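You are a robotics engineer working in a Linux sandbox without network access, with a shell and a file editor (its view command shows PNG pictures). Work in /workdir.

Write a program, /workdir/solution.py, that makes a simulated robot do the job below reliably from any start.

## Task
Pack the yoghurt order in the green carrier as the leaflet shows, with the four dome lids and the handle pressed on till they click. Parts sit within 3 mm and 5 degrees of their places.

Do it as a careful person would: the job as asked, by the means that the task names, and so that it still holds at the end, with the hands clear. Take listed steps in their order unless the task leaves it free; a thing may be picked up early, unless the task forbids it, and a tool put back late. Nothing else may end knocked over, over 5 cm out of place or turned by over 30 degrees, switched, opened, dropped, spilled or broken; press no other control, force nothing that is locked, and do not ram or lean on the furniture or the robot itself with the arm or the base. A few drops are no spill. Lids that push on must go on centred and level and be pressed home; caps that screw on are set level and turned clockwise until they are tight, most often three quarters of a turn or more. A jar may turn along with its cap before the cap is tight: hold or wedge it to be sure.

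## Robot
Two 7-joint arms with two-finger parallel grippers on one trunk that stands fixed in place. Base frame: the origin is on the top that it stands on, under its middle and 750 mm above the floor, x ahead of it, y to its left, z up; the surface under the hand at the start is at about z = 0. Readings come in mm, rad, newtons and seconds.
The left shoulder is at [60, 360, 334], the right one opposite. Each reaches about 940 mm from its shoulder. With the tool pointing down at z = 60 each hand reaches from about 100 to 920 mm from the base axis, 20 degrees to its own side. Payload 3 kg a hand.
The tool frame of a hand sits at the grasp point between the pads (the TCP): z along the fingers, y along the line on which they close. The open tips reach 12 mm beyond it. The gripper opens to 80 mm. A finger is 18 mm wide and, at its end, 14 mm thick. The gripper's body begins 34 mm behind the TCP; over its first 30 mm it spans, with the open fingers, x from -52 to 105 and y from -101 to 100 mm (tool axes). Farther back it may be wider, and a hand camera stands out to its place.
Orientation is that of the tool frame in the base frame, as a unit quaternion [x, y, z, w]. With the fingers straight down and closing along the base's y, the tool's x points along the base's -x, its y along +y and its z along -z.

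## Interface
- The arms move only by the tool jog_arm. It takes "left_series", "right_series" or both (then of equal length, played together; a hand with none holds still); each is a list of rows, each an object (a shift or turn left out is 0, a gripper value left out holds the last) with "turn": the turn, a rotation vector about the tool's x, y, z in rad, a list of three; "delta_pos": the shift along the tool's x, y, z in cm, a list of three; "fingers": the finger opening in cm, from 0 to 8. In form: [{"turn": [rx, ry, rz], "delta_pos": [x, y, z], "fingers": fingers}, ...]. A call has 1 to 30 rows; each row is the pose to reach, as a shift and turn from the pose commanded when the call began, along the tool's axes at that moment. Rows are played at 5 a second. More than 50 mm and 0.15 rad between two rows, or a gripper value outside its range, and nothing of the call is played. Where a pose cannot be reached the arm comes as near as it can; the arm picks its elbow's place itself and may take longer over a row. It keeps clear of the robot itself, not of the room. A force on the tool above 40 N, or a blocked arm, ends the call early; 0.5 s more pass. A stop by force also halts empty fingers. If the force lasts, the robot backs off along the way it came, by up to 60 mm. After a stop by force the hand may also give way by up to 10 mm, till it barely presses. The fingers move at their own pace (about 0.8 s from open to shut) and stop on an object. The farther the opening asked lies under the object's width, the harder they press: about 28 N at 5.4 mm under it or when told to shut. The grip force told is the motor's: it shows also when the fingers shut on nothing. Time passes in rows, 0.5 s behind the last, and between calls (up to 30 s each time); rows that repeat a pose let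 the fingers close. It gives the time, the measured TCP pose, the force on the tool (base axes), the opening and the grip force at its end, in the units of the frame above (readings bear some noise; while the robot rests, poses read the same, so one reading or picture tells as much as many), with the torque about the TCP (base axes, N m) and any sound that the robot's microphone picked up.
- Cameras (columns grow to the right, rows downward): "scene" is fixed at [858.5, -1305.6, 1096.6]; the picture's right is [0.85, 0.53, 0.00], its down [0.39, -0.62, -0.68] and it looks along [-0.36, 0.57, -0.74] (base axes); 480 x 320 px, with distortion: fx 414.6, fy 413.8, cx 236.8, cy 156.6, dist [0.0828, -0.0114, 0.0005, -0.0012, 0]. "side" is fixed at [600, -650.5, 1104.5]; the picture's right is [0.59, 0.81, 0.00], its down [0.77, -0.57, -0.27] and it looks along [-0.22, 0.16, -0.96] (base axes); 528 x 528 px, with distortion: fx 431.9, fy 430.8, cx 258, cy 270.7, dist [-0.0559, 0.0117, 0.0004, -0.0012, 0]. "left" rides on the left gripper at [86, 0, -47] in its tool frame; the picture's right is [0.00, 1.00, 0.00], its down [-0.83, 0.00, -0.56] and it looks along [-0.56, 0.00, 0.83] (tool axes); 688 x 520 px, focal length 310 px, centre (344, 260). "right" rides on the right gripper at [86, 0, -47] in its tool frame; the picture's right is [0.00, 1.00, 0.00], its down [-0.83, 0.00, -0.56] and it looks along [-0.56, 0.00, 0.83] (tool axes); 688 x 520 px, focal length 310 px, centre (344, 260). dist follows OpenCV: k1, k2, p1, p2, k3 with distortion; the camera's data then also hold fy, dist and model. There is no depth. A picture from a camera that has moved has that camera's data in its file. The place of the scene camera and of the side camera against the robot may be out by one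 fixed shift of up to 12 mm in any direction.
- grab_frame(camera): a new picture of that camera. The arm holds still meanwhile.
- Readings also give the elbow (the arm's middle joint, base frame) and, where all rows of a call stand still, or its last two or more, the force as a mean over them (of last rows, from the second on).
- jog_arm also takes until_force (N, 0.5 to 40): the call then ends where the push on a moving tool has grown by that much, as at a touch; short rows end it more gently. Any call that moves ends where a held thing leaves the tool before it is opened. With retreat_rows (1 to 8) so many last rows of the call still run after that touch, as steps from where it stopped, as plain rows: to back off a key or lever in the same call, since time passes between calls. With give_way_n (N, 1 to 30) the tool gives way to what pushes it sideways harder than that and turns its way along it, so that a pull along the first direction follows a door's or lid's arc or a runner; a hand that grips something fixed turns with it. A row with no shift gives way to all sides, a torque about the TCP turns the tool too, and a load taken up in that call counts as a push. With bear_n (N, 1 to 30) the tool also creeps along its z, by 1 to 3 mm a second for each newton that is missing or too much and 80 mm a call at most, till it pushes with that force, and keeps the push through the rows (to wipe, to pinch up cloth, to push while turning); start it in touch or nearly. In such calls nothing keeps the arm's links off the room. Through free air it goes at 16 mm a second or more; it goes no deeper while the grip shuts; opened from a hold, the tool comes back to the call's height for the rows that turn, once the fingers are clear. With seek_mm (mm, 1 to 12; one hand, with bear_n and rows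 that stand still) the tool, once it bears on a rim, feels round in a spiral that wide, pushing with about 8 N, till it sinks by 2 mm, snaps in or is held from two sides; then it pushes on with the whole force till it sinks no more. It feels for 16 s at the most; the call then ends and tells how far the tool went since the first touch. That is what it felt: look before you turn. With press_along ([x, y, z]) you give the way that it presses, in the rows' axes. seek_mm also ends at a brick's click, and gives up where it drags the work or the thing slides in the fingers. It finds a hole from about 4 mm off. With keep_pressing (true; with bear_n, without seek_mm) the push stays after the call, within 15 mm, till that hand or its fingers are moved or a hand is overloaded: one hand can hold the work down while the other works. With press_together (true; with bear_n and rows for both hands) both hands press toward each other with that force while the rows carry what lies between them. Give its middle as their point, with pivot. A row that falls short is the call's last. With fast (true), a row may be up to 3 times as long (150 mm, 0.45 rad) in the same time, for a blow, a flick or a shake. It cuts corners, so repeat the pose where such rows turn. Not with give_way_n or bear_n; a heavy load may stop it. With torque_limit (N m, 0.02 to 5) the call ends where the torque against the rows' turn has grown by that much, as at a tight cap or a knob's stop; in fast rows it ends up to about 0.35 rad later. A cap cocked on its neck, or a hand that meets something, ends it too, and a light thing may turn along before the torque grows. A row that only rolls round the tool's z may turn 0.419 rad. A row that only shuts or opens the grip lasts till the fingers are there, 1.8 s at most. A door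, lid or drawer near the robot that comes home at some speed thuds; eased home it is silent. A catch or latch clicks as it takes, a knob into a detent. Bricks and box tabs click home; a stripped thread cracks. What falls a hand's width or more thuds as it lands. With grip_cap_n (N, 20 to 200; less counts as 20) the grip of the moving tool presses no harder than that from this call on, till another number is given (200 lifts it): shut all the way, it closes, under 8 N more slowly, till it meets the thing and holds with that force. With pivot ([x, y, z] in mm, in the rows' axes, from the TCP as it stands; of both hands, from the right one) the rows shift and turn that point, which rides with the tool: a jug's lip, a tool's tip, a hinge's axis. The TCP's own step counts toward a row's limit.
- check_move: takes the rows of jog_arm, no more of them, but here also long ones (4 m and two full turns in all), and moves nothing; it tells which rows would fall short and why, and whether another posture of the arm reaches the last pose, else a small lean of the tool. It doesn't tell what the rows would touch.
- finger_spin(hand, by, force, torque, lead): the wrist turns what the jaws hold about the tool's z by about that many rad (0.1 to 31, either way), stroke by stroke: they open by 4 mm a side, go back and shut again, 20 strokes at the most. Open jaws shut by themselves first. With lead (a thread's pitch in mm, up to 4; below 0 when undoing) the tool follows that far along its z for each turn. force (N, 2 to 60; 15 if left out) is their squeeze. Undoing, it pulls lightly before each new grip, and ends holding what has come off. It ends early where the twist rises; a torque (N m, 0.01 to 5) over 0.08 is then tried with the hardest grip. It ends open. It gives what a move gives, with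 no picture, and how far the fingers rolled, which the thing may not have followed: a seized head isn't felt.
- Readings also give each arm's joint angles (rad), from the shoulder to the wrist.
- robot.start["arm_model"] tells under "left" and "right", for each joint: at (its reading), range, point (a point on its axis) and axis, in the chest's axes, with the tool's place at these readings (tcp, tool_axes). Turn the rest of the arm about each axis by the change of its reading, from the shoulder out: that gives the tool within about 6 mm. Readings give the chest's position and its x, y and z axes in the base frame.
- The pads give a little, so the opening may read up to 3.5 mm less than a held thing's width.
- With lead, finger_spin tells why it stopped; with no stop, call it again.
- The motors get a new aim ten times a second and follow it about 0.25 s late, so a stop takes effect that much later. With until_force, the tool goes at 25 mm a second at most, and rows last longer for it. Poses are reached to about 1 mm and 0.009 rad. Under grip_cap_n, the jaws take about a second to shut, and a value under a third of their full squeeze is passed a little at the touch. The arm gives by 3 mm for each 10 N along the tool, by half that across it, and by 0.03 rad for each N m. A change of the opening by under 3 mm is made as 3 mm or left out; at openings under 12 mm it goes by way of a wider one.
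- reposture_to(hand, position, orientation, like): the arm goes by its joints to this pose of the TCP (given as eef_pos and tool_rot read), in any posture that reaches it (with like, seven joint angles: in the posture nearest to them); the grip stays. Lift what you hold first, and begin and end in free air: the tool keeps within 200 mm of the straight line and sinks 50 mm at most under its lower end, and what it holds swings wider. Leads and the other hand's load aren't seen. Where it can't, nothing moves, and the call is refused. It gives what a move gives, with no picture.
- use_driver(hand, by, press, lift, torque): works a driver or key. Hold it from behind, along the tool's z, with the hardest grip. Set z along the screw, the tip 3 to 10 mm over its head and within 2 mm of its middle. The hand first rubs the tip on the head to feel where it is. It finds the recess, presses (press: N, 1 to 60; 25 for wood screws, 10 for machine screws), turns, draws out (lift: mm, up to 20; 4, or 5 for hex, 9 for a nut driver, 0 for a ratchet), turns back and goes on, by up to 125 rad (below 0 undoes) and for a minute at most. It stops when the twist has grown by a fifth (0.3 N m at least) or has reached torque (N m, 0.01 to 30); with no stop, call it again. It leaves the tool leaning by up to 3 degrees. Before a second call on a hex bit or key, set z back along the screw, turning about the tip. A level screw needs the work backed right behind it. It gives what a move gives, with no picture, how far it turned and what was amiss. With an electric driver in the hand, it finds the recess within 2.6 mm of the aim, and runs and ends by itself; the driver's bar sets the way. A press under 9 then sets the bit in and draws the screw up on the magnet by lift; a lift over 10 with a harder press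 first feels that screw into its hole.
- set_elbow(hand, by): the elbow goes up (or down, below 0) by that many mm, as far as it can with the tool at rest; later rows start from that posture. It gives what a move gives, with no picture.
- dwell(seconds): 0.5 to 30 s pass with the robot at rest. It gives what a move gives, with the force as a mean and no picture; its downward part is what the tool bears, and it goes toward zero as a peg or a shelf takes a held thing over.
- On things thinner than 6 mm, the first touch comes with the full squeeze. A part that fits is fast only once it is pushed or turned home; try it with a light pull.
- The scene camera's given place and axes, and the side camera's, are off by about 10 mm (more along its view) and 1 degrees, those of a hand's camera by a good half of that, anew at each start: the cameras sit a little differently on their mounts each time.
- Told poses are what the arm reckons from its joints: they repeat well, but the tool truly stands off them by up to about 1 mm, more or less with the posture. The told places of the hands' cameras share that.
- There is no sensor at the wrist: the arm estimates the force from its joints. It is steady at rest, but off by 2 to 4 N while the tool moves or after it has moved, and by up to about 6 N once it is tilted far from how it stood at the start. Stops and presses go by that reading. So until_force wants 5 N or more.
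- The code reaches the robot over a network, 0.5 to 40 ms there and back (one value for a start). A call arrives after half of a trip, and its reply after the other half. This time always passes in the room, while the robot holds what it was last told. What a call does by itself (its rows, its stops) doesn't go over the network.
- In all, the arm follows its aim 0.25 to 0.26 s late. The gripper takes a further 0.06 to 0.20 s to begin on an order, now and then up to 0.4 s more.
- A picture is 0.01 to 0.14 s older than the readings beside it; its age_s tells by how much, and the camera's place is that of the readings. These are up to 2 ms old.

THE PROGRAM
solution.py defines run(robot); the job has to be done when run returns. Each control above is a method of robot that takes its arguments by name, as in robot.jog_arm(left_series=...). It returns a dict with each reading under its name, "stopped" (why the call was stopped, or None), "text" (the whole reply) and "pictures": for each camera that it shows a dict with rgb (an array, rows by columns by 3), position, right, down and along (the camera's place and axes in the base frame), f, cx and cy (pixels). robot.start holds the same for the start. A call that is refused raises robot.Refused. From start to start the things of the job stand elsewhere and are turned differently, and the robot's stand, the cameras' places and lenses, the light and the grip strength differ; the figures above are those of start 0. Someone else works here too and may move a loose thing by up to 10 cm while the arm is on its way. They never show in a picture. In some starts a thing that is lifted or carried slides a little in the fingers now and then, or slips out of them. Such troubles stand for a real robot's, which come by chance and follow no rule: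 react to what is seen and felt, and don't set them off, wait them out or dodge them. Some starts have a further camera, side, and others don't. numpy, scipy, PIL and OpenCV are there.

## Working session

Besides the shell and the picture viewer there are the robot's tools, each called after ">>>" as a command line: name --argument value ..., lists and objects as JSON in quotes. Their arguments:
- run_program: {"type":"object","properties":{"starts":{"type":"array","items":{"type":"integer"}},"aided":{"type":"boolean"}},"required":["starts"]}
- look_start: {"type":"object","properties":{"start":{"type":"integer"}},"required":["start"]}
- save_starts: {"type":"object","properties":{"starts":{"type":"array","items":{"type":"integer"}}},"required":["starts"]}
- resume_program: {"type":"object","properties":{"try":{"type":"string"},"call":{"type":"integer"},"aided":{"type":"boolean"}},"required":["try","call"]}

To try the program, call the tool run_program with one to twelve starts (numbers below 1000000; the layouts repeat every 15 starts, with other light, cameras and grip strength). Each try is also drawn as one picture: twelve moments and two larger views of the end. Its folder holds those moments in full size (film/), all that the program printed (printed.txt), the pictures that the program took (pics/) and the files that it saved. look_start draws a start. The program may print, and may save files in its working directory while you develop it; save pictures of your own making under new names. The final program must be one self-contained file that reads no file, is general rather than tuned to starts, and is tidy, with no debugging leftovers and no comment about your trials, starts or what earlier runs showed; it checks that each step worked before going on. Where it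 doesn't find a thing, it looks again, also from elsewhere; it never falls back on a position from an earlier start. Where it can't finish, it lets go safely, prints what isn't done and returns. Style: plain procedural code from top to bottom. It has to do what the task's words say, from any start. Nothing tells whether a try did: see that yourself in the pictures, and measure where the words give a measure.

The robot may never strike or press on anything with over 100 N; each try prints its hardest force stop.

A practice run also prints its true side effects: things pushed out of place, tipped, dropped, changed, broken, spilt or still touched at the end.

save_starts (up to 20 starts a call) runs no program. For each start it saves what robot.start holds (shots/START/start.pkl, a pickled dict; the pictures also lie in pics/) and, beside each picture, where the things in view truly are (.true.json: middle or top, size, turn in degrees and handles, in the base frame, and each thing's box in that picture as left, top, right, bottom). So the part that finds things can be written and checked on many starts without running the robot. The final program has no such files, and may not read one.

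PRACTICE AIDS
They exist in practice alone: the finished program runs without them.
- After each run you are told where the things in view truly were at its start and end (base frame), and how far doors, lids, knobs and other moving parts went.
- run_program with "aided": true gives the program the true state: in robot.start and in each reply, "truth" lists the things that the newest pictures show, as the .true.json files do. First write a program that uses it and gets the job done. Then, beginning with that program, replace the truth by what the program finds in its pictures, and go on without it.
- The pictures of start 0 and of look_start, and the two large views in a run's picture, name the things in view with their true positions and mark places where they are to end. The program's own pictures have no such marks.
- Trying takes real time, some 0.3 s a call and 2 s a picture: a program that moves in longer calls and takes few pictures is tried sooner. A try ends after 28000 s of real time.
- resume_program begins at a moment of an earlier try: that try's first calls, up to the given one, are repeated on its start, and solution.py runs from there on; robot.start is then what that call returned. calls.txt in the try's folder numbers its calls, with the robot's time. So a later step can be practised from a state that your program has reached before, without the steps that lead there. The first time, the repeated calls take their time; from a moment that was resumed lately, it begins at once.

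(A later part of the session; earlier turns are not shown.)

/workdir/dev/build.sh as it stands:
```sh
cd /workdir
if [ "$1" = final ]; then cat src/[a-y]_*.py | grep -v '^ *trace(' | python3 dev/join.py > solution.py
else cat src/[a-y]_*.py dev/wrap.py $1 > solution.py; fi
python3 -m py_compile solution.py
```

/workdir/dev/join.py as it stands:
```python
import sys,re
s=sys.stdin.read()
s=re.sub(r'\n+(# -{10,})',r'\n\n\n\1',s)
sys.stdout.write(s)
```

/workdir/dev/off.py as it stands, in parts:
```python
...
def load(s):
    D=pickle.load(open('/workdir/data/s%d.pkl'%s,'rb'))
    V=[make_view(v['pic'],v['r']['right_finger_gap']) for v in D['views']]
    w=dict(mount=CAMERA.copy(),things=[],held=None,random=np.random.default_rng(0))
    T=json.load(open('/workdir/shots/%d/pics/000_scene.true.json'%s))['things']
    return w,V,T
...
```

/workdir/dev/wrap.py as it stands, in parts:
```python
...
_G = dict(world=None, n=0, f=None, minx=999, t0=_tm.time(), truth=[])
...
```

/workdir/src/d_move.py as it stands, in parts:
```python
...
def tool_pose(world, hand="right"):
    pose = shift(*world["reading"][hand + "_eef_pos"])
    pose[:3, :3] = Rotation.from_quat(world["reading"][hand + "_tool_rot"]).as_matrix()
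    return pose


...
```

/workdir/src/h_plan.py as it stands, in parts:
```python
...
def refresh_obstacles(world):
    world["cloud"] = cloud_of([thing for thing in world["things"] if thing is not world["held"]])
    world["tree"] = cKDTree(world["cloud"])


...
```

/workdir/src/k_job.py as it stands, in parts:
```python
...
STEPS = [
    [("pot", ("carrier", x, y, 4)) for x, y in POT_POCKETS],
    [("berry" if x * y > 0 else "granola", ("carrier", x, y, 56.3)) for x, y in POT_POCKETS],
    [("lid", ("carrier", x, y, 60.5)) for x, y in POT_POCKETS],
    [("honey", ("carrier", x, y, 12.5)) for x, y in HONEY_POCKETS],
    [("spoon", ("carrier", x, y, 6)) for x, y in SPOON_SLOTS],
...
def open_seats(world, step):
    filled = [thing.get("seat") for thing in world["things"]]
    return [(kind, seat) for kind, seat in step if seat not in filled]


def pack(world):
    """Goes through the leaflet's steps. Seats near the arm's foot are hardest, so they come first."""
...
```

```bash
cd /workdir; grep -n -B3 "23.3 -0.1\] 50.20" runs/012_start27/log.txt | cut -c1-140; grep -A14 "23.3 -0.1\] 50.20" runs/012_start27/log.txt | cut -c1-140 | tail -13;  grep -n -B3 "24.3  -0.1\] 53.50" runs/012_start8/log.txt | cut -c1-140
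cat > dev/res.py <<'EOF'
def _run(robot):
    import os
    run,n=RESUME
    d=_pk.load(open('/workdir/runs/%s/v%03d.pkl'%(run,n),'rb'))
    world=dict(d['state'],robot=robot,reading=robot.start,random=np.random.default_rng(0))
    if 'right_eef_pos' not in robot.start: world['reading']=robot.dwell(seconds=0.5)
    world['aim']=tool_pose(world);refresh_obstacles(world);_G['world']=world
    resumed(world)
    left = [kind for step in STEPS for kind, _ in open_seats(world, step)]
    print("Not packed: " + ", ".join(left) if left else "The order is packed.")
def resumed(world): pack(world)
EOF
(cat dev/res.py; echo "RESUME=('012_start14',132)") > /tmp/x.py; sh dev/build.sh /tmp/x.py
```

```text
274- 406.6 c262 gripped 50.90 18.80
275- 408.4 c263 lifted 50.20 18.50
276- 408.4 c264    view 85
277: 408.4 c264 held 0.10 0.32 133 [-0.9 -0.2  3. ] [ 0.8 23.3 -0.1] 50.20 18.50  SLID
 413.9 c266    view 86
 413.9 c266 held 0.26 0.28 133 [-0.2 -0.   0.2] [ 0.1 -0.2 -0. ] 50.20 17.70  
 413.9 c266 carrier 0.49 116 [1.  0.3 0.6]
 413.9 c266 below 0.37 95 [ 0.4  0.3 -0.2] [ 1.8 -1.8]
 416.1 c268    view 87
 416.1 c268 held 0.11 0.30 134 [ 1.4 -0.1 -0.3] [ 0.1  0.2 -0. ] 55.40 36.70  
 416.1 c268 carrier 0.51 106 [ 0.3  0.  -0.2]
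 416.1 c268 below 0.31 76 [ 0.1 -0.1 -0.4] [ 2.2 -1.5]
 419.9 c270 inserted 2.91 [0.3, 1.0, 0.8] 57.80
 422.9 c271    ! stopped in row 12 FORCE snap [ -5.   -0.3 -13.1] 
 422.9 c271 pressed 22 0.01 [0.3, 1.4, 1.6] 57.80
 427.0 c274 PLAN honey (101, 0) [ 388.7 -107.9   30.6] 0.50 cost 5.91 lean 20.00 w 33 drop 6 True
 455.4 c277    view 88
282- 480.0 c276 carrier 0.65 161 [-0.1  0.4  0.3]
283- 480.0 c276 below 0.43 40 [-0.1 -0.2  0. ] [-0.6  0.7]
284- 481.8 c278    view 90
285: 481.8 c278 held 0.16 0.34 134 [ 2.8 -0.4  1.9] [ -0.2 -24.3  -0.1] 53.50 16.60  SLID
```

>>> resume_program --try "012_start14" --call 412 --aided true

```text
start 14: the program ran to its end; ended at 690 s after 44 calls; force stops 0; side effects: none; picture: runs/013_start14/film.png
truly, at the start (base frame, mm): pot carrier middle [402.0, -442.0, 25.0], turned -70.0 degrees; yoghurt pot middle [181.0, -566.0, 38.0], turned 62.0 degrees; granola tub middle [337.0, -242.0, 19.0], turned 92.0 degrees; birch spoon middle [237.0, -229.0, 62.0], turned 92.0 degrees; yoghurt pot middle [242.0, -751.0, 38.0], turned 11.0 degrees; berry tub middle [455.0, -246.0, 19.0], turned -4.0 degrees; birch spoon middle [236.0, -179.0, 62.0], turned 92.0 degrees; yoghurt pot middle [303.0, -643.0, 38.0], turned 92.0 degrees; granola tub middle [335.0, -150.0, 19.0], turned 92.0 degrees; birch spoon middle [234.0, -129.0, 62.0], turned 92.0 degrees; yoghurt pot middle [355.0, -739.0, 38.0], turned 177.0 degrees; berry tub middle [464.0, -152.0, 19.0], turned 33.0 degrees; birch spoon middle [233.0, -79.0, 62.0], turned 92.0 degrees; honey portion middle [373.0, -11.0, 31.0], turned 175.0 degrees; honey portion middle [354.0, -78.0, 31.0], turned -26.0 degrees; dome lid middle [433.0, -639.0, 20.0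], turned 92.0 degrees
truly, at the end (base frame, mm): pot carrier middle [402.0, -442.0, 25.0], turned -70.0 degrees; yoghurt pot middle [459.0, -467.0, 42.0], turned 101.0 degrees; granola tub middle [428.0, -383.0, 75.0], turned 41.0 degrees; birch spoon middle [488.0, -517.0, 64.0], turned 111.0 degrees; yoghurt pot middle [376.0, -499.0, 42.0], turned 41.0 degrees; berry tub middle [343.0, -415.0, 75.0], turned -36.0 degrees; birch spoon middle [386.0, -555.0, 64.0], turned 110.0 degrees; yoghurt pot middle [428.0, -383.0, 42.0], turned 142.0 degrees; granola tub middle [377.0, -499.0, 75.0], turned 13.0 degrees; birch spoon middle [418.0, -328.0, 64.0], turned 110.0 degrees; yoghurt pot middle [343.0, -415.0, 42.0], turned -151.0 degrees; berry tub middle [459.0, -467.0, 75.0], turned -47.0 degrees; birch spoon middle [315.0, -366.0, 64.0], turned 111.0 degrees; honey portion middle [437.0, -537.0, 43.0], turned 57.0 degrees; honey portion middle [366.0, -346.0, 43.0], turned -44.0 degrees; dome lid middle [343.0, -415.0, 80.0], turned 115.0 degrees
The order is packed.
t 690 real 343 views 14 elbow -11
```

```bash
cd /workdir; python3 dev/dg.py 13; sh dev/build.sh
```

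```text
== 013_start14
  c3 v0 spoon: see 0.20 54 [-0.2 -0.1 0. ] 0.18 err [-0.1 0.5 -0.5] tilt 1
  c5 v1 spoon: see 0.25 51 [-0.4 -0.2 -0. ] 0.01 err [-0.6 0.4 -0.5] tilt 1
  c18 v5 spoon: confirm 0.26 57 [0.2 -0.3 0.6] 0.28 err [0.1 -0.3 -0.7] tilt 0
  c18 v5 spoon: no plan handle
```

>>> run_program --starts '[30,31,32,33,34,35,36,37,38,40,42,44]' --aided true

```text
start 30: the program ran to its end; ended at 710 s after 446 calls; force stops 0; side effects: none; picture: runs/014_start30/film.png
truly, at the start (base frame, mm): pot carrier middle [363.0, -453.0, 25.0], turned 180.0 degrees; yoghurt pot middle [239.0, -776.0, 38.0], turned -170.0 degrees; granola tub middle [582.0, -78.0, 16.0], turned 133.0 degrees; birch spoon middle [320.0, -285.0, 62.0], turned 90.0 degrees; yoghurt pot middle [251.0, -619.0, 38.0], turned -94.0 degrees; berry tub middle [549.0, -423.0, 19.0], turned 169.0 degrees; birch spoon middle [320.0, -235.0, 62.0], turned 90.0 degrees; yoghurt pot middle [361.0, -673.0, 38.0], turned 96.0 degrees; granola tub middle [421.0, -271.0, 19.0], turned -105.0 degrees; birch spoon middle [320.0, -185.0, 62.0], turned 90.0 degrees; yoghurt pot middle [404.0, -824.0, 38.0], turned -175.0 degrees; berry tub middle [528.0, -175.0, 19.0], turned -81.0 degrees; birch spoon middle [320.0, -135.0, 62.0], turned 90.0 degrees; honey portion middle [454.0, -119.0, 31.0], turned -180.0 degrees; honey portion middle [524.0, -351.0, 31.0], turned -13.0 degrees; dome lid middle [570.0, -689.0, 19.0], turned 67.0 degrees
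truly, at the end (base frame, mm): pot carrier middle [362.0, -452.0, 25.0], turned 180.0 degrees; yoghurt pot middle [407.0, -407.0, 42.0], turned -130.0 degrees; granola tub middle [406.0, -496.0, 75.0], turned 106.0 degrees; birch spoon middle [260.0, -507.0, 64.0], turned 0.0 degrees; yoghurt pot middle [407.0, -497.0, 42.0], turned -61.0 degrees; berry tub middle [317.0, -496.0, 75.0], turned 142.0 degrees; birch spoon middle [462.0, -508.0, 64.0], turned 0.0 degrees; yoghurt pot middle [317.0, -497.0, 42.0], turned 109.0 degrees; granola tub middle [317.0, -406.0, 75.0], turned -163.0 degrees; birch spoon middle [463.0, -397.0, 64.0], turned -1.0 degrees; yoghurt pot middle [317.0, -406.0, 42.0], turned -134.0 degrees; berry tub middle [407.0, -406.0, 75.0], turned -105.0 degrees; birch spoon middle [261.0, -397.0, 64.0], turned 0.0 degrees; honey portion middle [463.0, -452.0, 43.0], turned 138.0 degrees; honey portion middle [260.0, -452.0, 43.0], turned -15.0 degrees; dome lid middle [407.0, -497.0, 80.0], turned 125.0 degrees
The order is packed.
t 710 real 1255 views 145 elbow -48

start 31: the program ran to its end; ended at 681 s after 430 calls; force stops 0; side effects: none; picture: runs/014_start31/film.png
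truly, at the start (base frame, mm): pot carrier middle [361.0, -510.0, 25.0], turned 94.0 degrees; yoghurt pot middle [132.0, -495.0, 30.0], turned -123.0 degrees; granola tub middle [537.0, -374.0, 19.0], turned -107.0 degrees; birch spoon middle [296.0, -299.0, 62.0], turned 94.0 degrees; yoghurt pot middle [243.0, -794.0, 38.0], turned 176.0 degrees; berry tub middle [378.0, -301.0, 19.0], turned -59.0 degrees; birch spoon middle [292.0, -249.0, 62.0], turned 94.0 degrees; yoghurt pot middle [380.0, -709.0, 38.0], turned 94.0 degrees; granola tub middle [373.0, -57.0, 16.0], turned -172.0 degrees; birch spoon middle [289.0, -199.0, 62.0], turned 94.0 degrees; yoghurt pot middle [386.0, -804.0, 38.0], turned 94.0 degrees; berry tub middle [367.0, -134.0, 19.0], turned -80.0 degrees; birch spoon middle [285.0, -149.0, 62.0], turned 94.0 degrees; honey portion middle [403.0, -213.0, 31.0], turned 135.0 degrees; honey portion middle [499.0, -96.0, 31.0], turned 88.0 degrees; dome lid middle [566.0, -503.0, 18.0], turned 105.0 degrees
truly, at the end (base frame, mm): pot carrier middle [361.0, -510.0, 25.0], turned 94.0 degrees; yoghurt pot middle [410.0, -552.0, 42.0], turned -137.0 degrees; granola tub middle [404.0, -463.0, 75.0], turned -111.0 degrees; birch spoon middle [424.0, -607.0, 64.0], turned 94.0 degrees; yoghurt pot middle [404.0, -462.0, 42.0], turned -132.0 degrees; berry tub middle [410.0, -552.0, 75.0], turned -121.0 degrees; birch spoon middle [314.0, -615.0, 64.0], turned 94.0 degrees; yoghurt pot middle [320.0, -558.0, 42.0], turned 102.0 degrees; granola tub middle [320.0, -558.0, 75.0], turned 96.0 degrees; birch spoon middle [409.0, -405.0, 64.0], turned 94.0 degrees; yoghurt pot middle [314.0, -469.0, 42.0], turned 125.0 degrees; berry tub middle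 [314.0, -469.0, 75.0], turned -137.0 degrees; birch spoon middle [301.0, -413.0, 64.0], turned 94.0 degrees; honey portion middle [355.0, -410.0, 43.0], turned 107.0 degrees; honey portion middle [369.0, -611.0, 43.0], turned -28.0 degrees; dome lid middle [410.0, -552.0, 80.0], turned 97.0 degrees
The order is packed.
t 681 real 1228 views 136 elbow -23

start 32: the program ran to its end; ended at 735 s after 449 calls; force stops 0; side effects: none; picture: runs/014_start32/film.png
truly, at the start (base frame, mm): pot carrier middle [363.0, -426.0, 25.0], turned 160.0 degrees; yoghurt pot middle [145.0, -615.0, 25.0], turned -79.0 degrees; granola tub middle [343.0, -197.0, 19.0], turned 76.0 degrees; birch spoon middle [266.0, -212.0, 62.0], turned 93.0 degrees; yoghurt pot middle [241.0, -811.0, 38.0], turned -28.0 degrees; berry tub middle [504.0, -236.0, 19.0], turned 112.0 degrees; birch spoon middle [263.0, -162.0, 62.0], turned 93.0 degrees; yoghurt pot middle [356.0, -637.0, 38.0], turned 111.0 degrees; granola tub middle [517.0, -28.0, 16.0], turned 166.0 degrees; birch spoon middle [261.0, -112.0, 62.0], turned 93.0 degrees; yoghurt pot middle [363.0, -735.0, 38.0], turned 173.0 degrees; berry tub middle [355.0, -94.0, 19.0], turned -119.0 degrees; birch spoon middle [258.0, -62.0, 62.0], turned 93.0 degrees; honey portion middle [351.0, -1.0, 31.0], turned -79.0 degrees; honey portion middle [429.0, -199.0, 31.0], turned 39.0 degrees; dome lid middle [472.0, -617.0, 20.0], turned 93.0 degrees
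truly, at the end (base frame, mm): pot carrier middle [364.0, -425.0, 25.0], turned 160.0 degrees; yoghurt pot middle [423.0, -399.0, 42.0], turned -38.0 degrees; granola tub middle [390.0, -482.0, 75.0], turned 34.0 degrees; birch spoon middle [477.0, -409.0, 64.0], turned 160.0 degrees; yoghurt pot middle [306.0, -451.0, 42.0], turned 23.0 degrees; berry tub middle [306.0, -450.0, 75.0], turned 70.0 degrees; birch spoon middle [288.0, -338.0, 64.0], turned 159.0 degrees; yoghurt pot middle [391.0, -482.0, 42.0], turned 126.0 degrees; granola tub middle [337.0, -366.0, 75.0], turned 131.0 degrees; birch spoon middle [439.0, -512.0, 64.0], turned -21.0 degrees; yoghurt pot middle [337.0, -367.0, 42.0], turned -144.0 degrees; berry tub middle [423.0, -399.0, 75.0], turned -151.0 degrees; birch spoon middle [250.0, -441.0, 64.0], turned -20.0 degrees; honey portion middle [458.0, -460.0, 43.0], turned -152.0 degrees; honey portion middle [269.0, -390.0, 43.0], turned -1.0 degrees; dome lid middle [337.0, -367.0, 80.0], turned 132.0 degrees
The order is packed.
t 735 real 1257 views 140 elbow -151

start 33: the program ran to its end; ended at 754 s after 499 calls; force stops 0; side effects: none; picture: runs/014_start33/film.png
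truly, at the start (base frame, mm): pot carrier middle [316.0, -489.0, 25.0], turned 176.0 degrees; yoghurt pot middle [230.0, -647.0, 38.0], turned 90.0 degrees; granola tub middle [508.0, -351.0, 19.0], turned 178.0 degrees; birch spoon middle [269.0, -232.0, 62.0], turned 90.0 degrees; yoghurt pot middle [196.0, -741.0, 38.0], turned 30.0 degrees; berry tub middle [345.0, -253.0, 19.0], turned 37.0 degrees; birch spoon middle [269.0, -182.0, 62.0], turned 90.0 degrees; yoghurt pot middle [309.0, -631.0, 38.0], turned -80.0 degrees; granola tub middle [332.0, 0.0, 16.0], turned 1.0 degrees; birch spoon middle [268.0, -132.0, 62.0], turned 90.0 degrees; yoghurt pot middle [359.0, -758.0, 38.0], turned -9.0 degrees; berry tub middle [523.0, -120.0, 17.0], turned 34.0 degrees; birch spoon middle [268.0, -82.0, 62.0], turned 90.0 degrees; honey portion middle [341.0, -93.0, 31.0], turned -74.0 degrees; honey portion middle [467.0, 22.0, 17.0], turned -178.0 degrees; dome lid middle [525.0, -534.0, 18.0], turned -67.0 degrees
truly, at the end (base frame, mm): pot carrier middle [316.0, -489.0, 25.0], turned 176.0 degrees; yoghurt pot middle [358.0, -537.0, 42.0], turned 116.0 degrees; granola tub middle [274.0, -442.0, 75.0], turned 156.0 degrees; birch spoon middle [413.0, -552.0, 64.0], turned 176.0 degrees; yoghurt pot middle [365.0, -447.0, 42.0], turned 88.0 degrees; berry tub middle [365.0, -446.0, 75.0], turned -2.0 degrees; birch spoon middle [421.0, -441.0, 64.0], turned -4.0 degrees; yoghurt pot middle [269.0, -531.0, 42.0], turned -80.0 degrees; granola tub middle [359.0, -536.0, 75.0], turned -77.0 degrees; birch spoon middle [211.0, -537.0, 64.0], turned -4.0 degrees; yoghurt pot middle [274.0, -442.0, 42.0], turned 33.0 degrees; berry tub middle [269.0, -531.0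, 75.0], turned -4.0 degrees; birch spoon middle [220.0, -427.0, 64.0], turned -4.0 degrees; honey portion middle [215.0, -483.0, 43.0], turned -122.0 degrees; honey portion middle [417.0, -496.0, 43.0], turned -102.0 degrees; dome lid middle [274.0, -442.0, 80.0], turned -72.0 degrees
The order is packed.
t 754 real 1262 views 158 elbow -102

start 34: the program ran to its end; ended at 839 s after 501 calls; force stops 0; side effects: none; picture: runs/014_start34/film.png
truly, at the start (base frame, mm): pot carrier middle [323.0, -461.0, 25.0], turned 90.0 degrees; yoghurt pot middle [127.0, -837.0, 25.0], turned -81.0 degrees; granola tub middle [482.0, -520.0, 19.0], turned -93.0 degrees; birch spoon middle [275.0, -246.0, 62.0], turned 90.0 degrees; yoghurt pot middle [273.0, -910.0, 35.0], turned -176.0 degrees; berry tub middle [480.0, -376.0, 19.0], turned 123.0 degrees; birch spoon middle [275.0, -196.0, 62.0], turned 90.0 degrees; yoghurt pot middle [361.0, -652.0, 38.0], turned 87.0 degrees; granola tub middle [468.0, -52.0, 19.0], turned -143.0 degrees; birch spoon middle [275.0, -146.0, 62.0], turned 90.0 degrees; yoghurt pot middle [354.0, -740.0, 38.0], turned -62.0 degrees; berry tub middle [475.0, -245.0, 19.0], turned -21.0 degrees; birch spoon middle [276.0, -96.0, 62.0], turned 90.0 degrees; honey portion middle [350.0, -54.0, 31.0], turned 110.0 degrees; honey portion middle [384.0, -288.0, 31.0], turned 113.0 degrees; dome lid middle [524.0, -667.0, 18.0], turned 70.0 degrees
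truly, at the end (base frame, mm): pot carrier middle [322.0, -460.0, 25.0], turned 90.0 degrees; yoghurt pot middle [367.0, -505.0, 42.0], turned -16.0 degrees; granola tub middle [276.0, -503.0, 75.0], turned -85.0 degrees; birch spoon middle [266.0, -358.0, 64.0], turned 90.0 degrees; yoghurt pot middle [276.0, -504.0, 42.0], turned -147.0 degrees; berry tub middle [366.0, -505.0, 75.0], turned 114.0 degrees; birch spoon middle [378.0, -561.0, 64.0], turned 90.0 degrees; yoghurt pot middle [366.0, -415.0, 42.0], turned 118.0 degrees; granola tub middle [366.0, -415.0, 75.0], turned -177.0 degrees; birch spoon middle [377.0, -359.0, 64.0], turned 90.0 degrees; yoghurt pot middle [278.0, -414.0, 42.0], turned -24.0 degrees; berry tub middle [279.0, -414.0, 75.0], turned -52.0 degrees; birch spoon middle [267.0, -561.0, 64.0], turned -90.0 degrees; honey portion middle [321.0, -561.0, 43.0], turned -25.0 degrees; honey portion middle [322.0, -358.0, 43.0], turned 86.0 degrees; dome lid middle [366.0, -415.0, 80.0], turned 80.0 degrees
The order is packed.
t 839 real 1398 views 159 elbow -47

start 35: the program ran to its end; ended at 727 s after 446 calls; force stops 0; side effects: none; picture: runs/014_start35/film.png
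truly, at the start (base frame, mm): pot carrier middle [370.0, -500.0, 25.0], turned 90.0 degrees; yoghurt pot middle [233.0, -564.0, 38.0], turned -69.0 degrees; granola tub middle [420.0, -300.0, 19.0], turned 90.0 degrees; birch spoon middle [320.0, -285.0, 62.0], turned 90.0 degrees; yoghurt pot middle [288.0, -821.0, 38.0], turned 101.0 degrees; berry tub middle [494.0, -245.0, 19.0], turned 170.0 degrees; birch spoon middle [320.0, -235.0, 62.0], turned 90.0 degrees; yoghurt pot middle [534.0, -500.0, 38.0], turned 71.0 degrees; granola tub middle [508.0, -56.0, 17.0], turned 148.0 degrees; birch spoon middle [320.0, -185.0, 62.0], turned 90.0 degrees; yoghurt pot middle [376.0, -779.0, 38.0], turned 85.0 degrees; berry tub middle [520.0, -402.0, 19.0], turned -43.0 degrees; birch spoon middle [320.0, -135.0, 62.0], turned 90.0 degrees; honey portion middle [390.0, -69.0, 31.0], turned -67.0 degrees; honey portion middle [501.0, -143.0, 31.0], turned 178.0 degrees; dome lid middle [515.0, -657.0, 20.0], turned -62.0 degrees
truly, at the end (base frame, mm): pot carrier middle [371.0, -501.0, 25.0], turned 90.0 degrees; yoghurt pot middle [416.0, -546.0, 42.0], turned -71.0 degrees; granola tub middle [326.0, -547.0, 75.0], turned 53.0 degrees; birch spoon middle [426.0, -602.0, 64.0], turned 90.0 degrees; yoghurt pot middle [417.0, -456.0, 42.0], turned 135.0 degrees; berry tub middle [417.0, -546.0, 75.0], turned 117.0 degrees; birch spoon middle [317.0, -400.0, 64.0], turned 90.0 degrees; yoghurt pot middle [326.0, -547.0, 42.0], turned 57.0 degrees; granola tub middle [417.0, -456.0, 75.0], turned 24.0 degrees; birch spoon middle [425.0, -401.0, 64.0], turned 90.0 degrees; yoghurt pot middle [326.0, -457.0, 42.0], turned 115.0 degrees; berry tub middle [326.0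, -457.0, 75.0], turned -49.0 degrees; birch spoon middle [314.0, -603.0, 64.0], turned -90.0 degrees; honey portion middle [371.0, -400.0, 43.0], turned -85.0 degrees; honey portion middle [371.0, -601.0, 43.0], turned -67.0 degrees; dome lid middle [326.0, -547.0, 80.0], turned -62.0 degrees
The order is packed.
t 727 real 1280 views 142 elbow -132

start 36: the program ran to its end; ended at 704 s after 460 calls; force stops 0; side effects: none; picture: runs/014_start36/film.png
truly, at the start (base frame, mm): pot carrier middle [447.0, -455.0, 25.0], turned -4.0 degrees; yoghurt pot middle [273.0, -812.0, 38.0], turned -109.0 degrees; granola tub middle [564.0, -216.0, 16.0], turned -106.0 degrees; birch spoon middle [308.0, -288.0, 62.0], turned 91.0 degrees; yoghurt pot middle [255.0, -529.0, 38.0], turned -88.0 degrees; berry tub middle [564.0, -308.0, 16.0], turned 120.0 degrees; birch spoon middle [307.0, -238.0, 62.0], turned 91.0 degrees; yoghurt pot middle [373.0, -610.0, 38.0], turned -135.0 degrees; granola tub middle [385.0, -210.0, 19.0], turned -126.0 degrees; birch spoon middle [307.0, -188.0, 62.0], turned 91.0 degrees; yoghurt pot middle [377.0, -714.0, 38.0], turned -48.0 degrees; berry tub middle [552.0, -53.0, 16.0], turned -72.0 degrees; birch spoon middle [307.0, -138.0, 62.0], turned 91.0 degrees; honey portion middle [374.0, -78.0, 31.0], turned -172.0 degrees; honey portion middle [467.0, -143.0, 31.0], turned 94.0 degrees; dome lid middle [487.0, -638.0, 20.0], turned 99.0 degrees
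truly, at the end (base frame, mm): pot carrier middle [446.0, -454.0, 25.0], turned -4.0 degrees; yoghurt pot middle [405.0, -407.0, 42.0], turned -56.0 degrees; granola tub middle [405.0, -407.0, 75.0], turned -131.0 degrees; birch spoon middle [543.0, -516.0, 64.0], turned -3.0 degrees; yoghurt pot middle [487.0, -502.0, 42.0], turned -69.0 degrees; berry tub middle [399.0, -496.0, 75.0], turned 87.0 degrees; birch spoon middle [551.0, -404.0, 64.0], turned -4.0 degrees; yoghurt pot middle [399.0, -496.0, 42.0], turned -98.0 degrees; granola tub middle [487.0, -502.0, 75.0], turned -137.0 degrees; birch spoon middle [342.0, -502.0, 64.0], turned -4.0 degrees; yoghurt pot middle [495.0, -412.0, 42.0], turned 24.0 degrees; berry tub middle [495.0, -412.0, 75.0], turned -120.0 degrees; birch spoon middle [350.0, -392.0, 64.0], turned -4.0 degrees; honey portion middle [547.0, -461.0, 43.0], turned 110.0 degrees; honey portion middle [345.0, -447.0, 43.0], turned -119.0 degrees; dome lid middle [405.0, -407.0, 80.0], turned 132.0 degrees
The order is packed.
t 704 real 1165 views 152 elbow -20

start 37: the program ran to its end; ended at 664 s after 417 calls; force stops 0; side effects: none; picture: runs/014_start37/film.png
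truly, at the start (base frame, mm): pot carrier middle [360.0, -453.0, 25.0], turned 92.0 degrees; yoghurt pot middle [231.0, -620.0, 38.0], turned -75.0 degrees; granola tub middle [421.0, -36.0, 19.0], turned 67.0 degrees; birch spoon middle [303.0, -240.0, 62.0], turned 92.0 degrees; yoghurt pot middle [317.0, -795.0, 38.0], turned -98.0 degrees; berry tub middle [524.0, -281.0, 19.0], turned -55.0 degrees; birch spoon middle [302.0, -190.0, 62.0], turned 92.0 degrees; yoghurt pot middle [359.0, -684.0, 38.0], turned -5.0 degrees; granola tub middle [454.0, -129.0, 19.0], turned 89.0 degrees; birch spoon middle [300.0, -140.0, 62.0], turned 92.0 degrees; yoghurt pot middle [509.0, -527.0, 38.0], turned -12.0 degrees; berry tub middle [498.0, -413.0, 19.0], turned -103.0 degrees; birch spoon middle [299.0, -90.0, 62.0], turned 92.0 degrees; honey portion middle [585.0, -122.0, 17.0], turned 93.0 degrees; honey portion middle [512.0, -41.0, 31.0], turned -162.0 degrees; dome lid middle [527.0, -634.0, 20.0], turned -167.0 degrees
truly, at the end (base frame, mm): pot carrier middle [360.0, -447.0, 25.0], turned 92.0 degrees; yoghurt pot middle [407.0, -491.0, 42.0], turned -49.0 degrees; granola tub middle [317.0, -494.0, 75.0], turned -6.0 degrees; birch spoon middle [419.0, -546.0, 64.0], turned 92.0 degrees; yoghurt pot middle [315.0, -404.0, 42.0], turned -55.0 degrees; berry tub middle [407.0, -491.0, 75.0], turned -95.0 degrees; birch spoon middle [412.0, -344.0, 64.0], turned 92.0 degrees; yoghurt pot middle [404.0, -400.0, 42.0], turned 39.0 degrees; granola tub middle [404.0, -400.0, 75.0], turned 47.0 degrees; birch spoon middle [309.0, -550.0, 64.0], turned 92.0 degrees; yoghurt pot middle [317.0, -494.0, 42.0], turned -20.0 degrees; berry tub middle [315.0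, -403.0, 75.0], turned -85.0 degrees; birch spoon middle [300.0, -348.0, 64.0], turned 92.0 degrees; honey portion middle [364.0, -547.0, 43.0], turned -94.0 degrees; honey portion middle [357.0, -346.0, 43.0], turned -101.0 degrees; dome lid middle [404.0, -400.0, 80.0], turned -142.0 degrees
The order is packed.
t 664 real 1161 views 131 elbow -60

start 38: the program ran to its end; ended at 773 s after 457 calls; force stops 0; side effects: none; picture: runs/014_start38/film.png
truly, at the start (base frame, mm): pot carrier middle [308.0, -452.0, 25.0], turned 90.0 degrees; yoghurt pot middle [175.0, -676.0, 38.0], turned -43.0 degrees; granola tub middle [500.0, -165.0, 19.0], turned 173.0 degrees; birch spoon middle [258.0, -237.0, 62.0], turned 90.0 degrees; yoghurt pot middle [250.0, -880.0, 38.0], turned -115.0 degrees; berry tub middle [507.0, -395.0, 18.0], turned 138.0 degrees; birch spoon middle [257.0, -187.0, 62.0], turned 90.0 degrees; yoghurt pot middle [367.0, -625.0, 38.0], turned -179.0 degrees; granola tub middle [372.0, -272.0, 19.0], turned -114.0 degrees; birch spoon middle [257.0, -137.0, 62.0], turned 90.0 degrees; yoghurt pot middle [302.0, -790.0, 38.0], turned -7.0 degrees; berry tub middle [332.0, -54.0, 19.0], turned -142.0 degrees; birch spoon middle [257.0, -87.0, 62.0], turned 90.0 degrees; honey portion middle [467.0, -58.0, 31.0], turned 73.0 degrees; honey portion middle [483.0, -317.0, 31.0], turned -159.0 degrees; dome lid middle [443.0, -744.0, 20.0], turned 46.0 degrees
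truly, at the end (base frame, mm): pot carrier middle [309.0, -451.0, 25.0], turned 90.0 degrees; yoghurt pot middle [263.0, -495.0, 42.0], turned -12.0 degrees; granola tub middle [263.0, -495.0, 75.0], turned 134.0 degrees; birch spoon middle [362.0, -552.0, 64.0], turned 90.0 degrees; yoghurt pot middle [355.0, -407.0, 42.0], turned -71.0 degrees; berry tub middle [354.0, -496.0, 75.0], turned 96.0 degrees; birch spoon middle [363.0, -350.0, 64.0], turned 89.0 degrees; yoghurt pot middle [265.0, -406.0, 42.0], turned -140.0 degrees; granola tub middle [355.0, -407.0, 75.0], turned -168.0 degrees; birch spoon middle [255.0, -349.0, 64.0], turned 89.0 degrees; yoghurt pot middle [354.0, -496.0, 42.0], turned 19.0 degrees; berry tub middle [265.0, -406.0, 75.0], turned 170.0 degrees; birch spoon middle [255.0, -551.0, 64.0], turned 89.0 degrees; honey portion middle [308.0, -552.0, 43.0], turned -41.0 degrees; honey portion middle [309.0, -350.0, 43.0], turned -163.0 degrees; dome lid middle [263.0, -495.0, 80.0], turned 60.0 degrees
The order is packed.
t 773 real 1351 views 147 elbow -91

start 40: the program ran to its end; ended at 729 s after 463 calls; force stops 0; side effects: none; picture: runs/014_start40/film.png
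truly, at the start (base frame, mm): pot carrier middle [395.0, -460.0, 25.0], turned 170.0 degrees; yoghurt pot middle [172.0, -652.0, 38.0], turned 107.0 degrees; granola tub middle [331.0, -257.0, 19.0], turned 60.0 degrees; birch spoon middle [259.0, -243.0, 62.0], turned 90.0 degrees; yoghurt pot middle [193.0, -557.0, 38.0], turned 83.0 degrees; berry tub middle [437.0, -278.0, 19.0], turned -172.0 degrees; birch spoon middle [259.0, -193.0, 62.0], turned 90.0 degrees; yoghurt pot middle [361.0, -644.0, 38.0], turned -22.0 degrees; granola tub middle [372.0, -109.0, 19.0], turned -169.0 degrees; birch spoon middle [258.0, -143.0, 62.0], turned 90.0 degrees; yoghurt pot middle [370.0, -752.0, 38.0], turned 98.0 degrees; berry tub middle [512.0, -10.0, 16.0], turned 43.0 degrees; birch spoon middle [258.0, -93.0, 62.0], turned 90.0 degrees; honey portion middle [547.0, -227.0, 17.0], turned 90.0 degrees; honey portion middle [418.0, 20.0, 17.0], turned 6.0 degrees; dome lid middle [484.0, -653.0, 20.0], turned -4.0 degrees
truly, at the end (base frame, mm): pot carrier middle [395.0, -461.0, 25.0], turned 170.0 degrees; yoghurt pot middle [448.0, -425.0, 42.0], turned 177.0 degrees; granola tub middle [432.0, -513.0, 75.0], turned 17.0 degrees; birch spoon middle [485.0, -533.0, 64.0], turned -10.0 degrees; yoghurt pot middle [432.0, -513.0, 42.0], turned 118.0 degrees; berry tub middle [447.0, -425.0, 75.0], turned -66.0 degrees; birch spoon middle [505.0, -425.0, 64.0], turned -10.0 degrees; yoghurt pot middle [344.0, -497.0, 42.0], turned -27.0 degrees; granola tub middle [358.0, -409.0, 75.0], turned 147.0 degrees; birch spoon middle [287.0, -496.0, 64.0], turned -10.0 degrees; yoghurt pot middle [358.0, -409.0, 42.0], turned 142.0 degrees; berry tub middle [343.0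, -497.0, 75.0], turned -15.0 degrees; birch spoon middle [306.0, -390.0, 64.0], turned -10.0 degrees; honey portion middle [296.0, -443.0, 43.0], turned -90.0 degrees; honey portion middle [494.0, -479.0, 43.0], turned 148.0 degrees; dome lid middle [432.0, -513.0, 80.0], turned 9.0 degrees
The order is packed.
t 729 real 1217 views 146 elbow -15

start 42: the program ran to its end; ended at 788 s after 490 calls; force stops 0; side effects: none; picture: runs/014_start42/film.png
truly, at the start (base frame, mm): pot carrier middle [370.0, -509.0, 25.0], turned 90.0 degrees; yoghurt pot middle [123.0, -515.0, 30.0], turned 93.0 degrees; granola tub middle [550.0, -509.0, 19.0], turned -92.0 degrees; birch spoon middle [319.0, -294.0, 62.0], turned 90.0 degrees; yoghurt pot middle [247.0, -689.0, 38.0], turned 107.0 degrees; berry tub middle [539.0, -326.0, 19.0], turned 138.0 degrees; birch spoon middle [319.0, -244.0, 62.0], turned 90.0 degrees; yoghurt pot middle [414.0, -696.0, 38.0], turned 105.0 degrees; granola tub middle [433.0, -294.0, 19.0], turned 62.0 degrees; birch spoon middle [319.0, -194.0, 62.0], turned 90.0 degrees; yoghurt pot middle [416.0, -799.0, 38.0], turned -36.0 degrees; berry tub middle [563.0, -210.0, 19.0], turned 123.0 degrees; birch spoon middle [319.0, -144.0, 62.0], turned 90.0 degrees; honey portion middle [541.0, -34.0, 17.0], turned 0.0 degrees; honey portion middle [390.0, -109.0, 31.0], turned -25.0 degrees; dome lid middle [513.0, -650.0, 20.0], turned -139.0 degrees
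truly, at the end (base frame, mm): pot carrier middle [370.0, -506.0, 25.0], turned 90.0 degrees; yoghurt pot middle [414.0, -551.0, 42.0], turned 57.0 degrees; granola tub middle [414.0, -459.0, 75.0], turned -93.0 degrees; birch spoon middle [315.0, -607.0, 64.0], turned 91.0 degrees; yoghurt pot middle [414.0, -459.0, 42.0], turned 174.0 degrees; berry tub middle [414.0, -551.0, 75.0], turned 104.0 degrees; birch spoon middle [424.0, -404.0, 64.0], turned 91.0 degrees; yoghurt pot middle [325.0, -550.0, 42.0], turned 112.0 degrees; granola tub middle [325.0, -550.0, 75.0], turned 23.0 degrees; birch spoon middle [426.0, -606.0, 64.0], turned 90.0 degrees; yoghurt pot middle [324.0, -461.0, 42.0], turned 1.0 degrees; berry tub middle [324.0, -462.0, 75.0], turned 98.0 degrees; birch spoon middle [314.0, -405.0, 64.0], turned 91.0 degrees; honey portion middle [370.0, -606.0, 43.0], turned 21.0 degrees; honey portion middle [368.0, -404.0, 43.0], turned 30.0 degrees; dome lid middle [324.0, -461.0, 80.0], turned -115.0 degrees
The order is packed.
t 788 real 1247 views 159 elbow -9

start 44: the program ran to its end; ended at 627 s after 412 calls; force stops 0; side effects: none; picture: runs/014_start44/film.png
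truly, at the start (base frame, mm): pot carrier middle [402.0, -442.0, 25.0], turned -70.0 degrees; yoghurt pot middle [181.0, -566.0, 38.0], turned 62.0 degrees; granola tub middle [337.0, -242.0, 19.0], turned 92.0 degrees; birch spoon middle [237.0, -229.0, 62.0], turned 92.0 degrees; yoghurt pot middle [242.0, -751.0, 38.0], turned 11.0 degrees; berry tub middle [455.0, -246.0, 19.0], turned -4.0 degrees; birch spoon middle [236.0, -179.0, 62.0], turned 92.0 degrees; yoghurt pot middle [303.0, -643.0, 38.0], turned 92.0 degrees; granola tub middle [335.0, -150.0, 19.0], turned 92.0 degrees; birch spoon middle [234.0, -129.0, 62.0], turned 92.0 degrees; yoghurt pot middle [355.0, -739.0, 38.0], turned 177.0 degrees; berry tub middle [464.0, -152.0, 19.0], turned 33.0 degrees; birch spoon middle [233.0, -79.0, 62.0], turned 92.0 degrees; honey portion middle [373.0, -11.0, 31.0], turned 175.0 degrees; honey portion middle [354.0, -78.0, 31.0], turned -26.0 degrees; dome lid middle [433.0, -639.0, 20.0], turned 92.0 degrees
truly, at the end (base frame, mm): pot carrier middle [402.0, -441.0, 25.0], turned -69.0 degrees; yoghurt pot middle [459.0, -467.0, 42.0], turned 117.0 degrees; granola tub middle [427.0, -383.0, 75.0], turned 34.0 degrees; birch spoon middle [487.0, -516.0, 64.0], turned 111.0 degrees; yoghurt pot middle [375.0, -499.0, 42.0], turned 50.0 degrees; berry tub middle [458.0, -467.0, 75.0], turned -35.0 degrees; birch spoon middle [386.0, -555.0, 64.0], turned 110.0 degrees; yoghurt pot middle [427.0, -383.0, 42.0], turned 155.0 degrees; granola tub middle [375.0, -499.0, 75.0], turned 33.0 degrees; birch spoon middle [315.0, -366.0, 64.0], turned 111.0 degrees; yoghurt pot middle [343.0, -414.0, 42.0], turned -145.0 degrees; berry tub middle [343.0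, -413.0, 75.0], turned -5.0 degrees; birch spoon middle [416.0, -328.0, 64.0], turned 111.0 degrees; honey portion middle [437.0, -536.0, 43.0], turned 57.0 degrees; honey portion middle [366.0, -346.0, 43.0], turned -63.0 degrees; dome lid middle [427.0, -383.0, 80.0], turned 27.0 degrees
The order is packed.
t 627 real 1161 views 130 elbow -4
```

```bash
cd /workdir; python3 dev/dg.py 14 | grep -v ': held 0\.[0-9]* 0\.2' | grep -v ': see 0\.2' | cut -c1-150 | head -120
```

```text
== 014_start30
  c197 v69 granola: ! None None [-0.9 -0.7 -3. ] [-0.3 0.1 -0.1 2.8 -0. 0.3 -0.1]
  c198 v69 granola: ! None None [-1.1 -0.8 -3.1] [-0.3 0.1 -0.1 2.8 -0. 0.3 -0.1]
  c199 v69 granola: ! None None [0.8 0.5 3. ] [-0.3 -0.1 -0.1 2.8 -0. 0.4 -0.1]
  c200 v70 granola: confirm 0.41 102 [-4. -0.5 3.2] 2.15 err [-1.5 0.3 -0.7] tilt 10
  c206 v73 granola: confirm 0.57 380 [0.4 -0.5 3.7] 1.96 err [2.2 0.4 -0.3] tilt 10
  c212 v76 granola: PLAN granola (45, -45) [407.7 -497.7 75.4] 2.92 cost 2.66 lean 10.00 w 50 drop 0 True
  c307 v102 honey: PLAN honey (-101, 0) [523.2 -350.4 32.1] 1.36 cost 11.03 lean 30.00 w 33 drop 17 True
== 014_start31
  c49 v22 None: gone berry [378.3 -301.4 18.7] 0.53
  c106 v40 pot: no plan pot
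  c423 v134 handle: ! row 9 FORCE None [11.6 0.5 -10.7]
== 014_start32
  c109 v40 pot: PLAN pot (-45, -45) [144.5 -613.9 26.4] 79.75 cost 22.79 lean -85.00 w 54 drop 0 False
  c122 v44 pot: ! row 9 FORCE None [-0.6 -0.4 -11.5]
  c122 v44 pot: set aside [280.4 -716.5 33.5] 84.08
  c130 v47 pot: PLAN pot (-45, -45) [280.3 -715.8 37.8] 82.23 cost 4.74 lean 50.00 w 54 drop 0 True
  c134 v48 pot: see 0.58 118 [0. 0.1 -4.2] 82.20 err [-0.6 1.3 0.6] tilt 82
  c228 v77 berry: confirm 0.48 98 [-2.4 -1. 0.7] 0.59 err [-0. -0.1 0.7] tilt 0
  c306 v97 honey: PLAN honey (101, 0) [428.8 -199.3 31.8] 1.03 cost 12.72 lean 40.00 w 33 drop 17 True
  c365 v115 spoon: PLAN spoon (101, -55) [263.1 -161.7 63.5] 0.25 cost 13.73 lean 40.00 w 23 drop 16 True
  refusals 2
== 014_start33
  c155 v55 granola: confirm 0.57 68 [-2.5 -0.2 0.2] 7.71 err [0.4 0.2 -0.2] tilt 0
  c254 v86 lid: inserted 5.32 [-0.5, 0.4, 2.6] 57.40
  c296 v96 honey: PLAN honey (101, 0) [340.5 -92.9 32.6] 0.43 cost 15.88 lean 40.00 w 33 drop 21 True
  c335 v108 honey: confirm 0.70 94 [-2.5 1.6 -0.1] 3.72 err [1. -1.1 -0.4] tilt 0
  c335 v108 spoon: PLAN spoon (101, -55) [267.4 -81.9 63. ] 0.74 cost 11.82 lean 50.00 w 2 drop 8 True
  c354 v114 spoon: PLAN spoon (101, 55) [268.8 -132.1 64.5] 0.50 cost 10.17 lean 40.00 w 23 drop 16 True
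  c410 v131 spoon: inserted 13.32 [0.6, 0.3, 2.5] 23.20
  c414 v132 spoon: inserted 12.52 [0.2, 1.2, 1.8] 23.20
  c418 v133 spoon: inserted 12.48 [1.0, -0.3, 0.2] 23.20
  c422 v134 spoon: inserted 12.66 [1.1, 0.1, 1.5] 23.20
  c436 v139 spoon: inserted 22.26 [1.4, 0.1, 2.5] 23.20
  c440 v140 spoon: inserted 22.95 [1.6, -0.3, 0.9] 22.90
  c444 v141 spoon: inserted 24.70 [2.1, 0.4, 1.4] 22.90
  c448 v142 spoon: inserted 23.68 [0.6, 0.9, 1.1] 22.90
  c462 v147 spoon: inserted 13.80 [1.9, 1.0, 0.7] 22.90
  c466 v148 spoon: inserted 12.84 [0.3, 1.1, 1.7] 22.90
  c470 v149 spoon: inserted 12.39 [1.3, -1.0, 2.6] 22.90
  c472 v150 spoon: held 0.07 0.54 88 [-2.1 0.7 -1.6] [-0.9 -8.3 -0.5] 22.90 18.70 err [0.3 0.4 1.1] tilt 10 SLID
== 014_start34
  c62 v26 pot: see 0.05 94 [-0. -3.2 -0.1] 2.62
  c70 v29 pot: gone pot [354.7 -739.3 39.5] 0.06
  c70 v29 pot: PLAN pot (45, 45) [407.8 -718.7 38.3] 2.89 cost 3.01 lean 40.00 w 54 drop 0 True
  c127 v47 pot: PLAN pot (-45, -45) [126.3 -835.8 25.8] 80.55 cost 20.30 lean -85.00 w 54 drop 0 False
  c140 v51 pot: ! row 10 FORCE None [-0.1 -0.5 -11.3]
  c140 v51 pot: set aside [392.3 -684.7 33.3] 84.00
  c148 v54 pot: PLAN pot (-45, -45) [392.2 -683. 37. ] 82.15 cost 7.52 lean 60.00 w 54 drop 8 True
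  c157 v57 pot: bring None
  c163 v58 pot: ! row 8 FORCE None [11.3 0. -6.8]
  c163 v58 pot: set aside [392.6 -155.7 39.2] 0.15
  c171 v61 pot: PLAN pot (-45, -45) [389.8 -154.6 39.7] 0.62 cost 2.00 lean 20.00 w 54 drop 0 True
  c380 v123 spoon: PLAN spoon (101, 55) [274. -245.6 62.7] 0.37 cost 10.11 lean 40.00 w 23 drop 16 True
  c419 v135 spoon: confirm 0.53 46 [-1. -3. 0.7] 1.48 err [2.2 -0.8 0.4] tilt 1
  c466 v149 handle: SLIP handle [214.1 -170.5 204.3] 0.00
  c466 v149 handle: ! row 6 (right hand): the held thing left the tool None [-0.8 0.3 0.6]
  c466 v149 handle: LOST 0.00 22.40 [214.1 -170.5 204.3]
  c475 v152 handle: PLAN handle (0, 0) [213.2 -170.9 82.9] 0.50 cost 7.26 lean 40.00 w 4 drop 0 True
  c494 v157 handle: ! row 10 FORCE None [9.2 0.5 -12.4]
  c498 v157 handle: ! None None [1.8 -1.4 1.2] [-0.6 -0.1 -0.1 2.8 0.6 1. 0.4]
== 014_start35
  c293 v95 honey: SLIP honey [501.1 -143.4 109.4] 22.30
  c293 v95 honey: ! row 5 (right hand): the held thing left the tool None [-0.1 -0.7 -0. ]
  c293 v95 honey: LOST 22.30 0.00 [501.1 -143.4 109.4]
  c301 v98 honey: PLAN honey (101, 0) [388.8 -68.5 28.7] 1.24 cost 5.53 lean 10.00 w 33 drop 0 True
  c397 v127 spoon: inserted 12.37 [0.4, -1.2, 0.2] 23.20
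== 014_start36
  c49 v22 None: gone granola [383.9 -209.8 19.2] 0.59
  c101 v41 pot: see 0.05 141 [-0.4 0.4 0.6] 0.58
  c109 v44 pot: gone pot [377.5 -712.9 37.9] 0.07
  c109 v44 pot: PLAN pot (-45, -45) [410.7 -757.2 39.3] 0.80 cost 0.90 lean -0.00 w 54 drop 0 True
  c184 v68 berry: confirm 0.32 59 [-0.9 1. -0.4] 1.21 err [-0.4 0.8 -0.3] tilt 0
  c187 v69 berry: see 0.46 105 [1.4 -3.7 1.2] 12.16 err [-0.3 1.1 -1.7] tilt 14
  c202 v74 berry: no plan granola
  c370 v124 spoon: carrier 0.41 89 [0.3 0.1 -0.2]
  c370 v124 spoon: confirm 0.34 50 [-0.3 4.8 0.7] 4.27 err [-1.1 -1.4 0.5] tilt 1
== 014_start37
  c307 v98 honey: inserted 11.86 [-1.3, -2.2, -1.1] 33.30
  c314 v100 honey: confirm 0.69 94 [-2.4 1.7 -0.3] 4.69 err [-0.1 -2.1 -0.3] tilt 0
== 014_start38
  c89 v34 pot: SLIP pot [246.2 -595. 135.6] 42.50
  c89 v34 pot: ! stopped (right hand): the held thing left the tool None [-16.1 -52. 0.2]
  c89 v34 pot: LOST 42.50 0.10 [246.2 -595. 135.6]
  c97 v37 pot: PLAN pot (-45, 45) [228.7 -624.7 39.4] 0.98 cost 3.00 lean 40.00 w 54 drop 0 True
  c166 v60 berry: held 0.45 0.48 57 [0.4 0.1 0.2] [0.1 -4.5 0.1] 49.60 17.90 err [0.4 0.5 -0.7] tilt 3
  c355 v116 spoon: PLAN spoon (101, 55) [257.2 -137.4 62.8] 0.40 cost 12.10 lean 40.00 w 23 drop 16 True
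== 014_start40
  c257 v83 lid: SLIP lid [486.4 -626.7 107.3] 35.10
  c257 v83 lid: ! stopped (right hand): the held thing left the tool None [-14.9 -125.2 53.8]
  c257 v83 lid: LOST 35.10 0.10 [486.4 -626.7 107.3]
  c265 v86 lid: PLAN lid (-45, -45) [474.1 -896.3 19. ] 15.06 cost 1.14 lean -0.00 w 58 drop 0 True
  c276 v90 lid: held 0.12 0.37 131 [1.6 -0. 4.5] [0.3 1.7 -0. ] 48.90 18.60
  c304 v96 honey: PLAN honey (101, 0) [547.6 -226.6 17.2] 87.60 cost 3.18 lean -40.00 w 33 drop 0 False
  c318 v100 honey: ! row 8 FORCE None [-7. 0.4 -10.7]
  c318 v100 honey: set aside [408.3 -685. 31.3] 0.23
  c326 v103 honey: PLAN honey (101, 0) [407.3 -684.1 31.2] 1.89 cost 7.91 lean 30.00 w 33 drop 21 True
  c384 v121 spoon: confirm 0.43 46 [-0.6 -3.1 0.3] 1.50 err [1.3 2.4 0.3] tilt 2
  c384 v121 spoon: PLAN spoon (101, 55) [258.9 -142.7 63. ] 0.06 cost 10.85 lean 40.00 w 23 drop 16 True
== 014_start42
  c90 v35 pot: see 0.14 145 [-1.1 1.8 0.1] 1.69
  c98 v38 pot: gone pot [246.8 -687.8 38.4] 0.04
  c98 v38 pot: PLAN pot (45, -45) [324.3 -742.2 39.6] 0.51 cost 1.23 lean -0.00 w 54 drop 0 True
  c116 v44 pot: no plan pot
  c122 v47 pot: no plan pot
  c159 v59 berry: SLIP berry [484.8 -406.8 141.3] 38.90
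  c159 v59 berry: ! stopped (right hand): the held thing left the tool thud [-125.6 96. -66.7]
  c159 v59 berry: LOST 38.90 0.10 [484.8 -406.8 141.3]
  c160 v59 berry: ! None None [-1.4 4.5 -0.2] [-0.1 0.1 0. 2.4 -0. 0.9 0.1]
  c167 v62 berry: PLAN berry (45, 45) [563. -209. 16.9] 2.04 cost 2.42 lean 30.00 w 50 drop 0 True
  c218 v79 granola: PLAN granola (45, -45) [549.6 -508.8 16.8] 1.96 cost 1.30 lean -0.00 w 50 drop 0 True
  c361 v119 honey: SLIP honey [540.6 -19.6 65.4] 19.30
  c361 v119 honey: ! row 5 (right hand): the held thing left the tool None [8.2 -0.3 14.5]
  c361 v119 honey: LOST 19.30 0.00 [540.6 -19.6 65.4]
  c370 v122 honey: PLAN honey (-101, 0) [538.4 -26.5 22. ] 85.96 cost 6.96 lean 55.00 w 33 drop 6 True
  c373 v123 honey: see 0.67 125 [2.1 -0.8 -4.5] 90.17 err [0.5 0.7 0.4] tilt 90
== 014_start44
  c152 v52 granola: confirm 0.52 101 [1.3 2.3 1.2] 0.24 err [-1.5 0.5 1. ] tilt 0
  c384 v120 spoon: no plan handle
```

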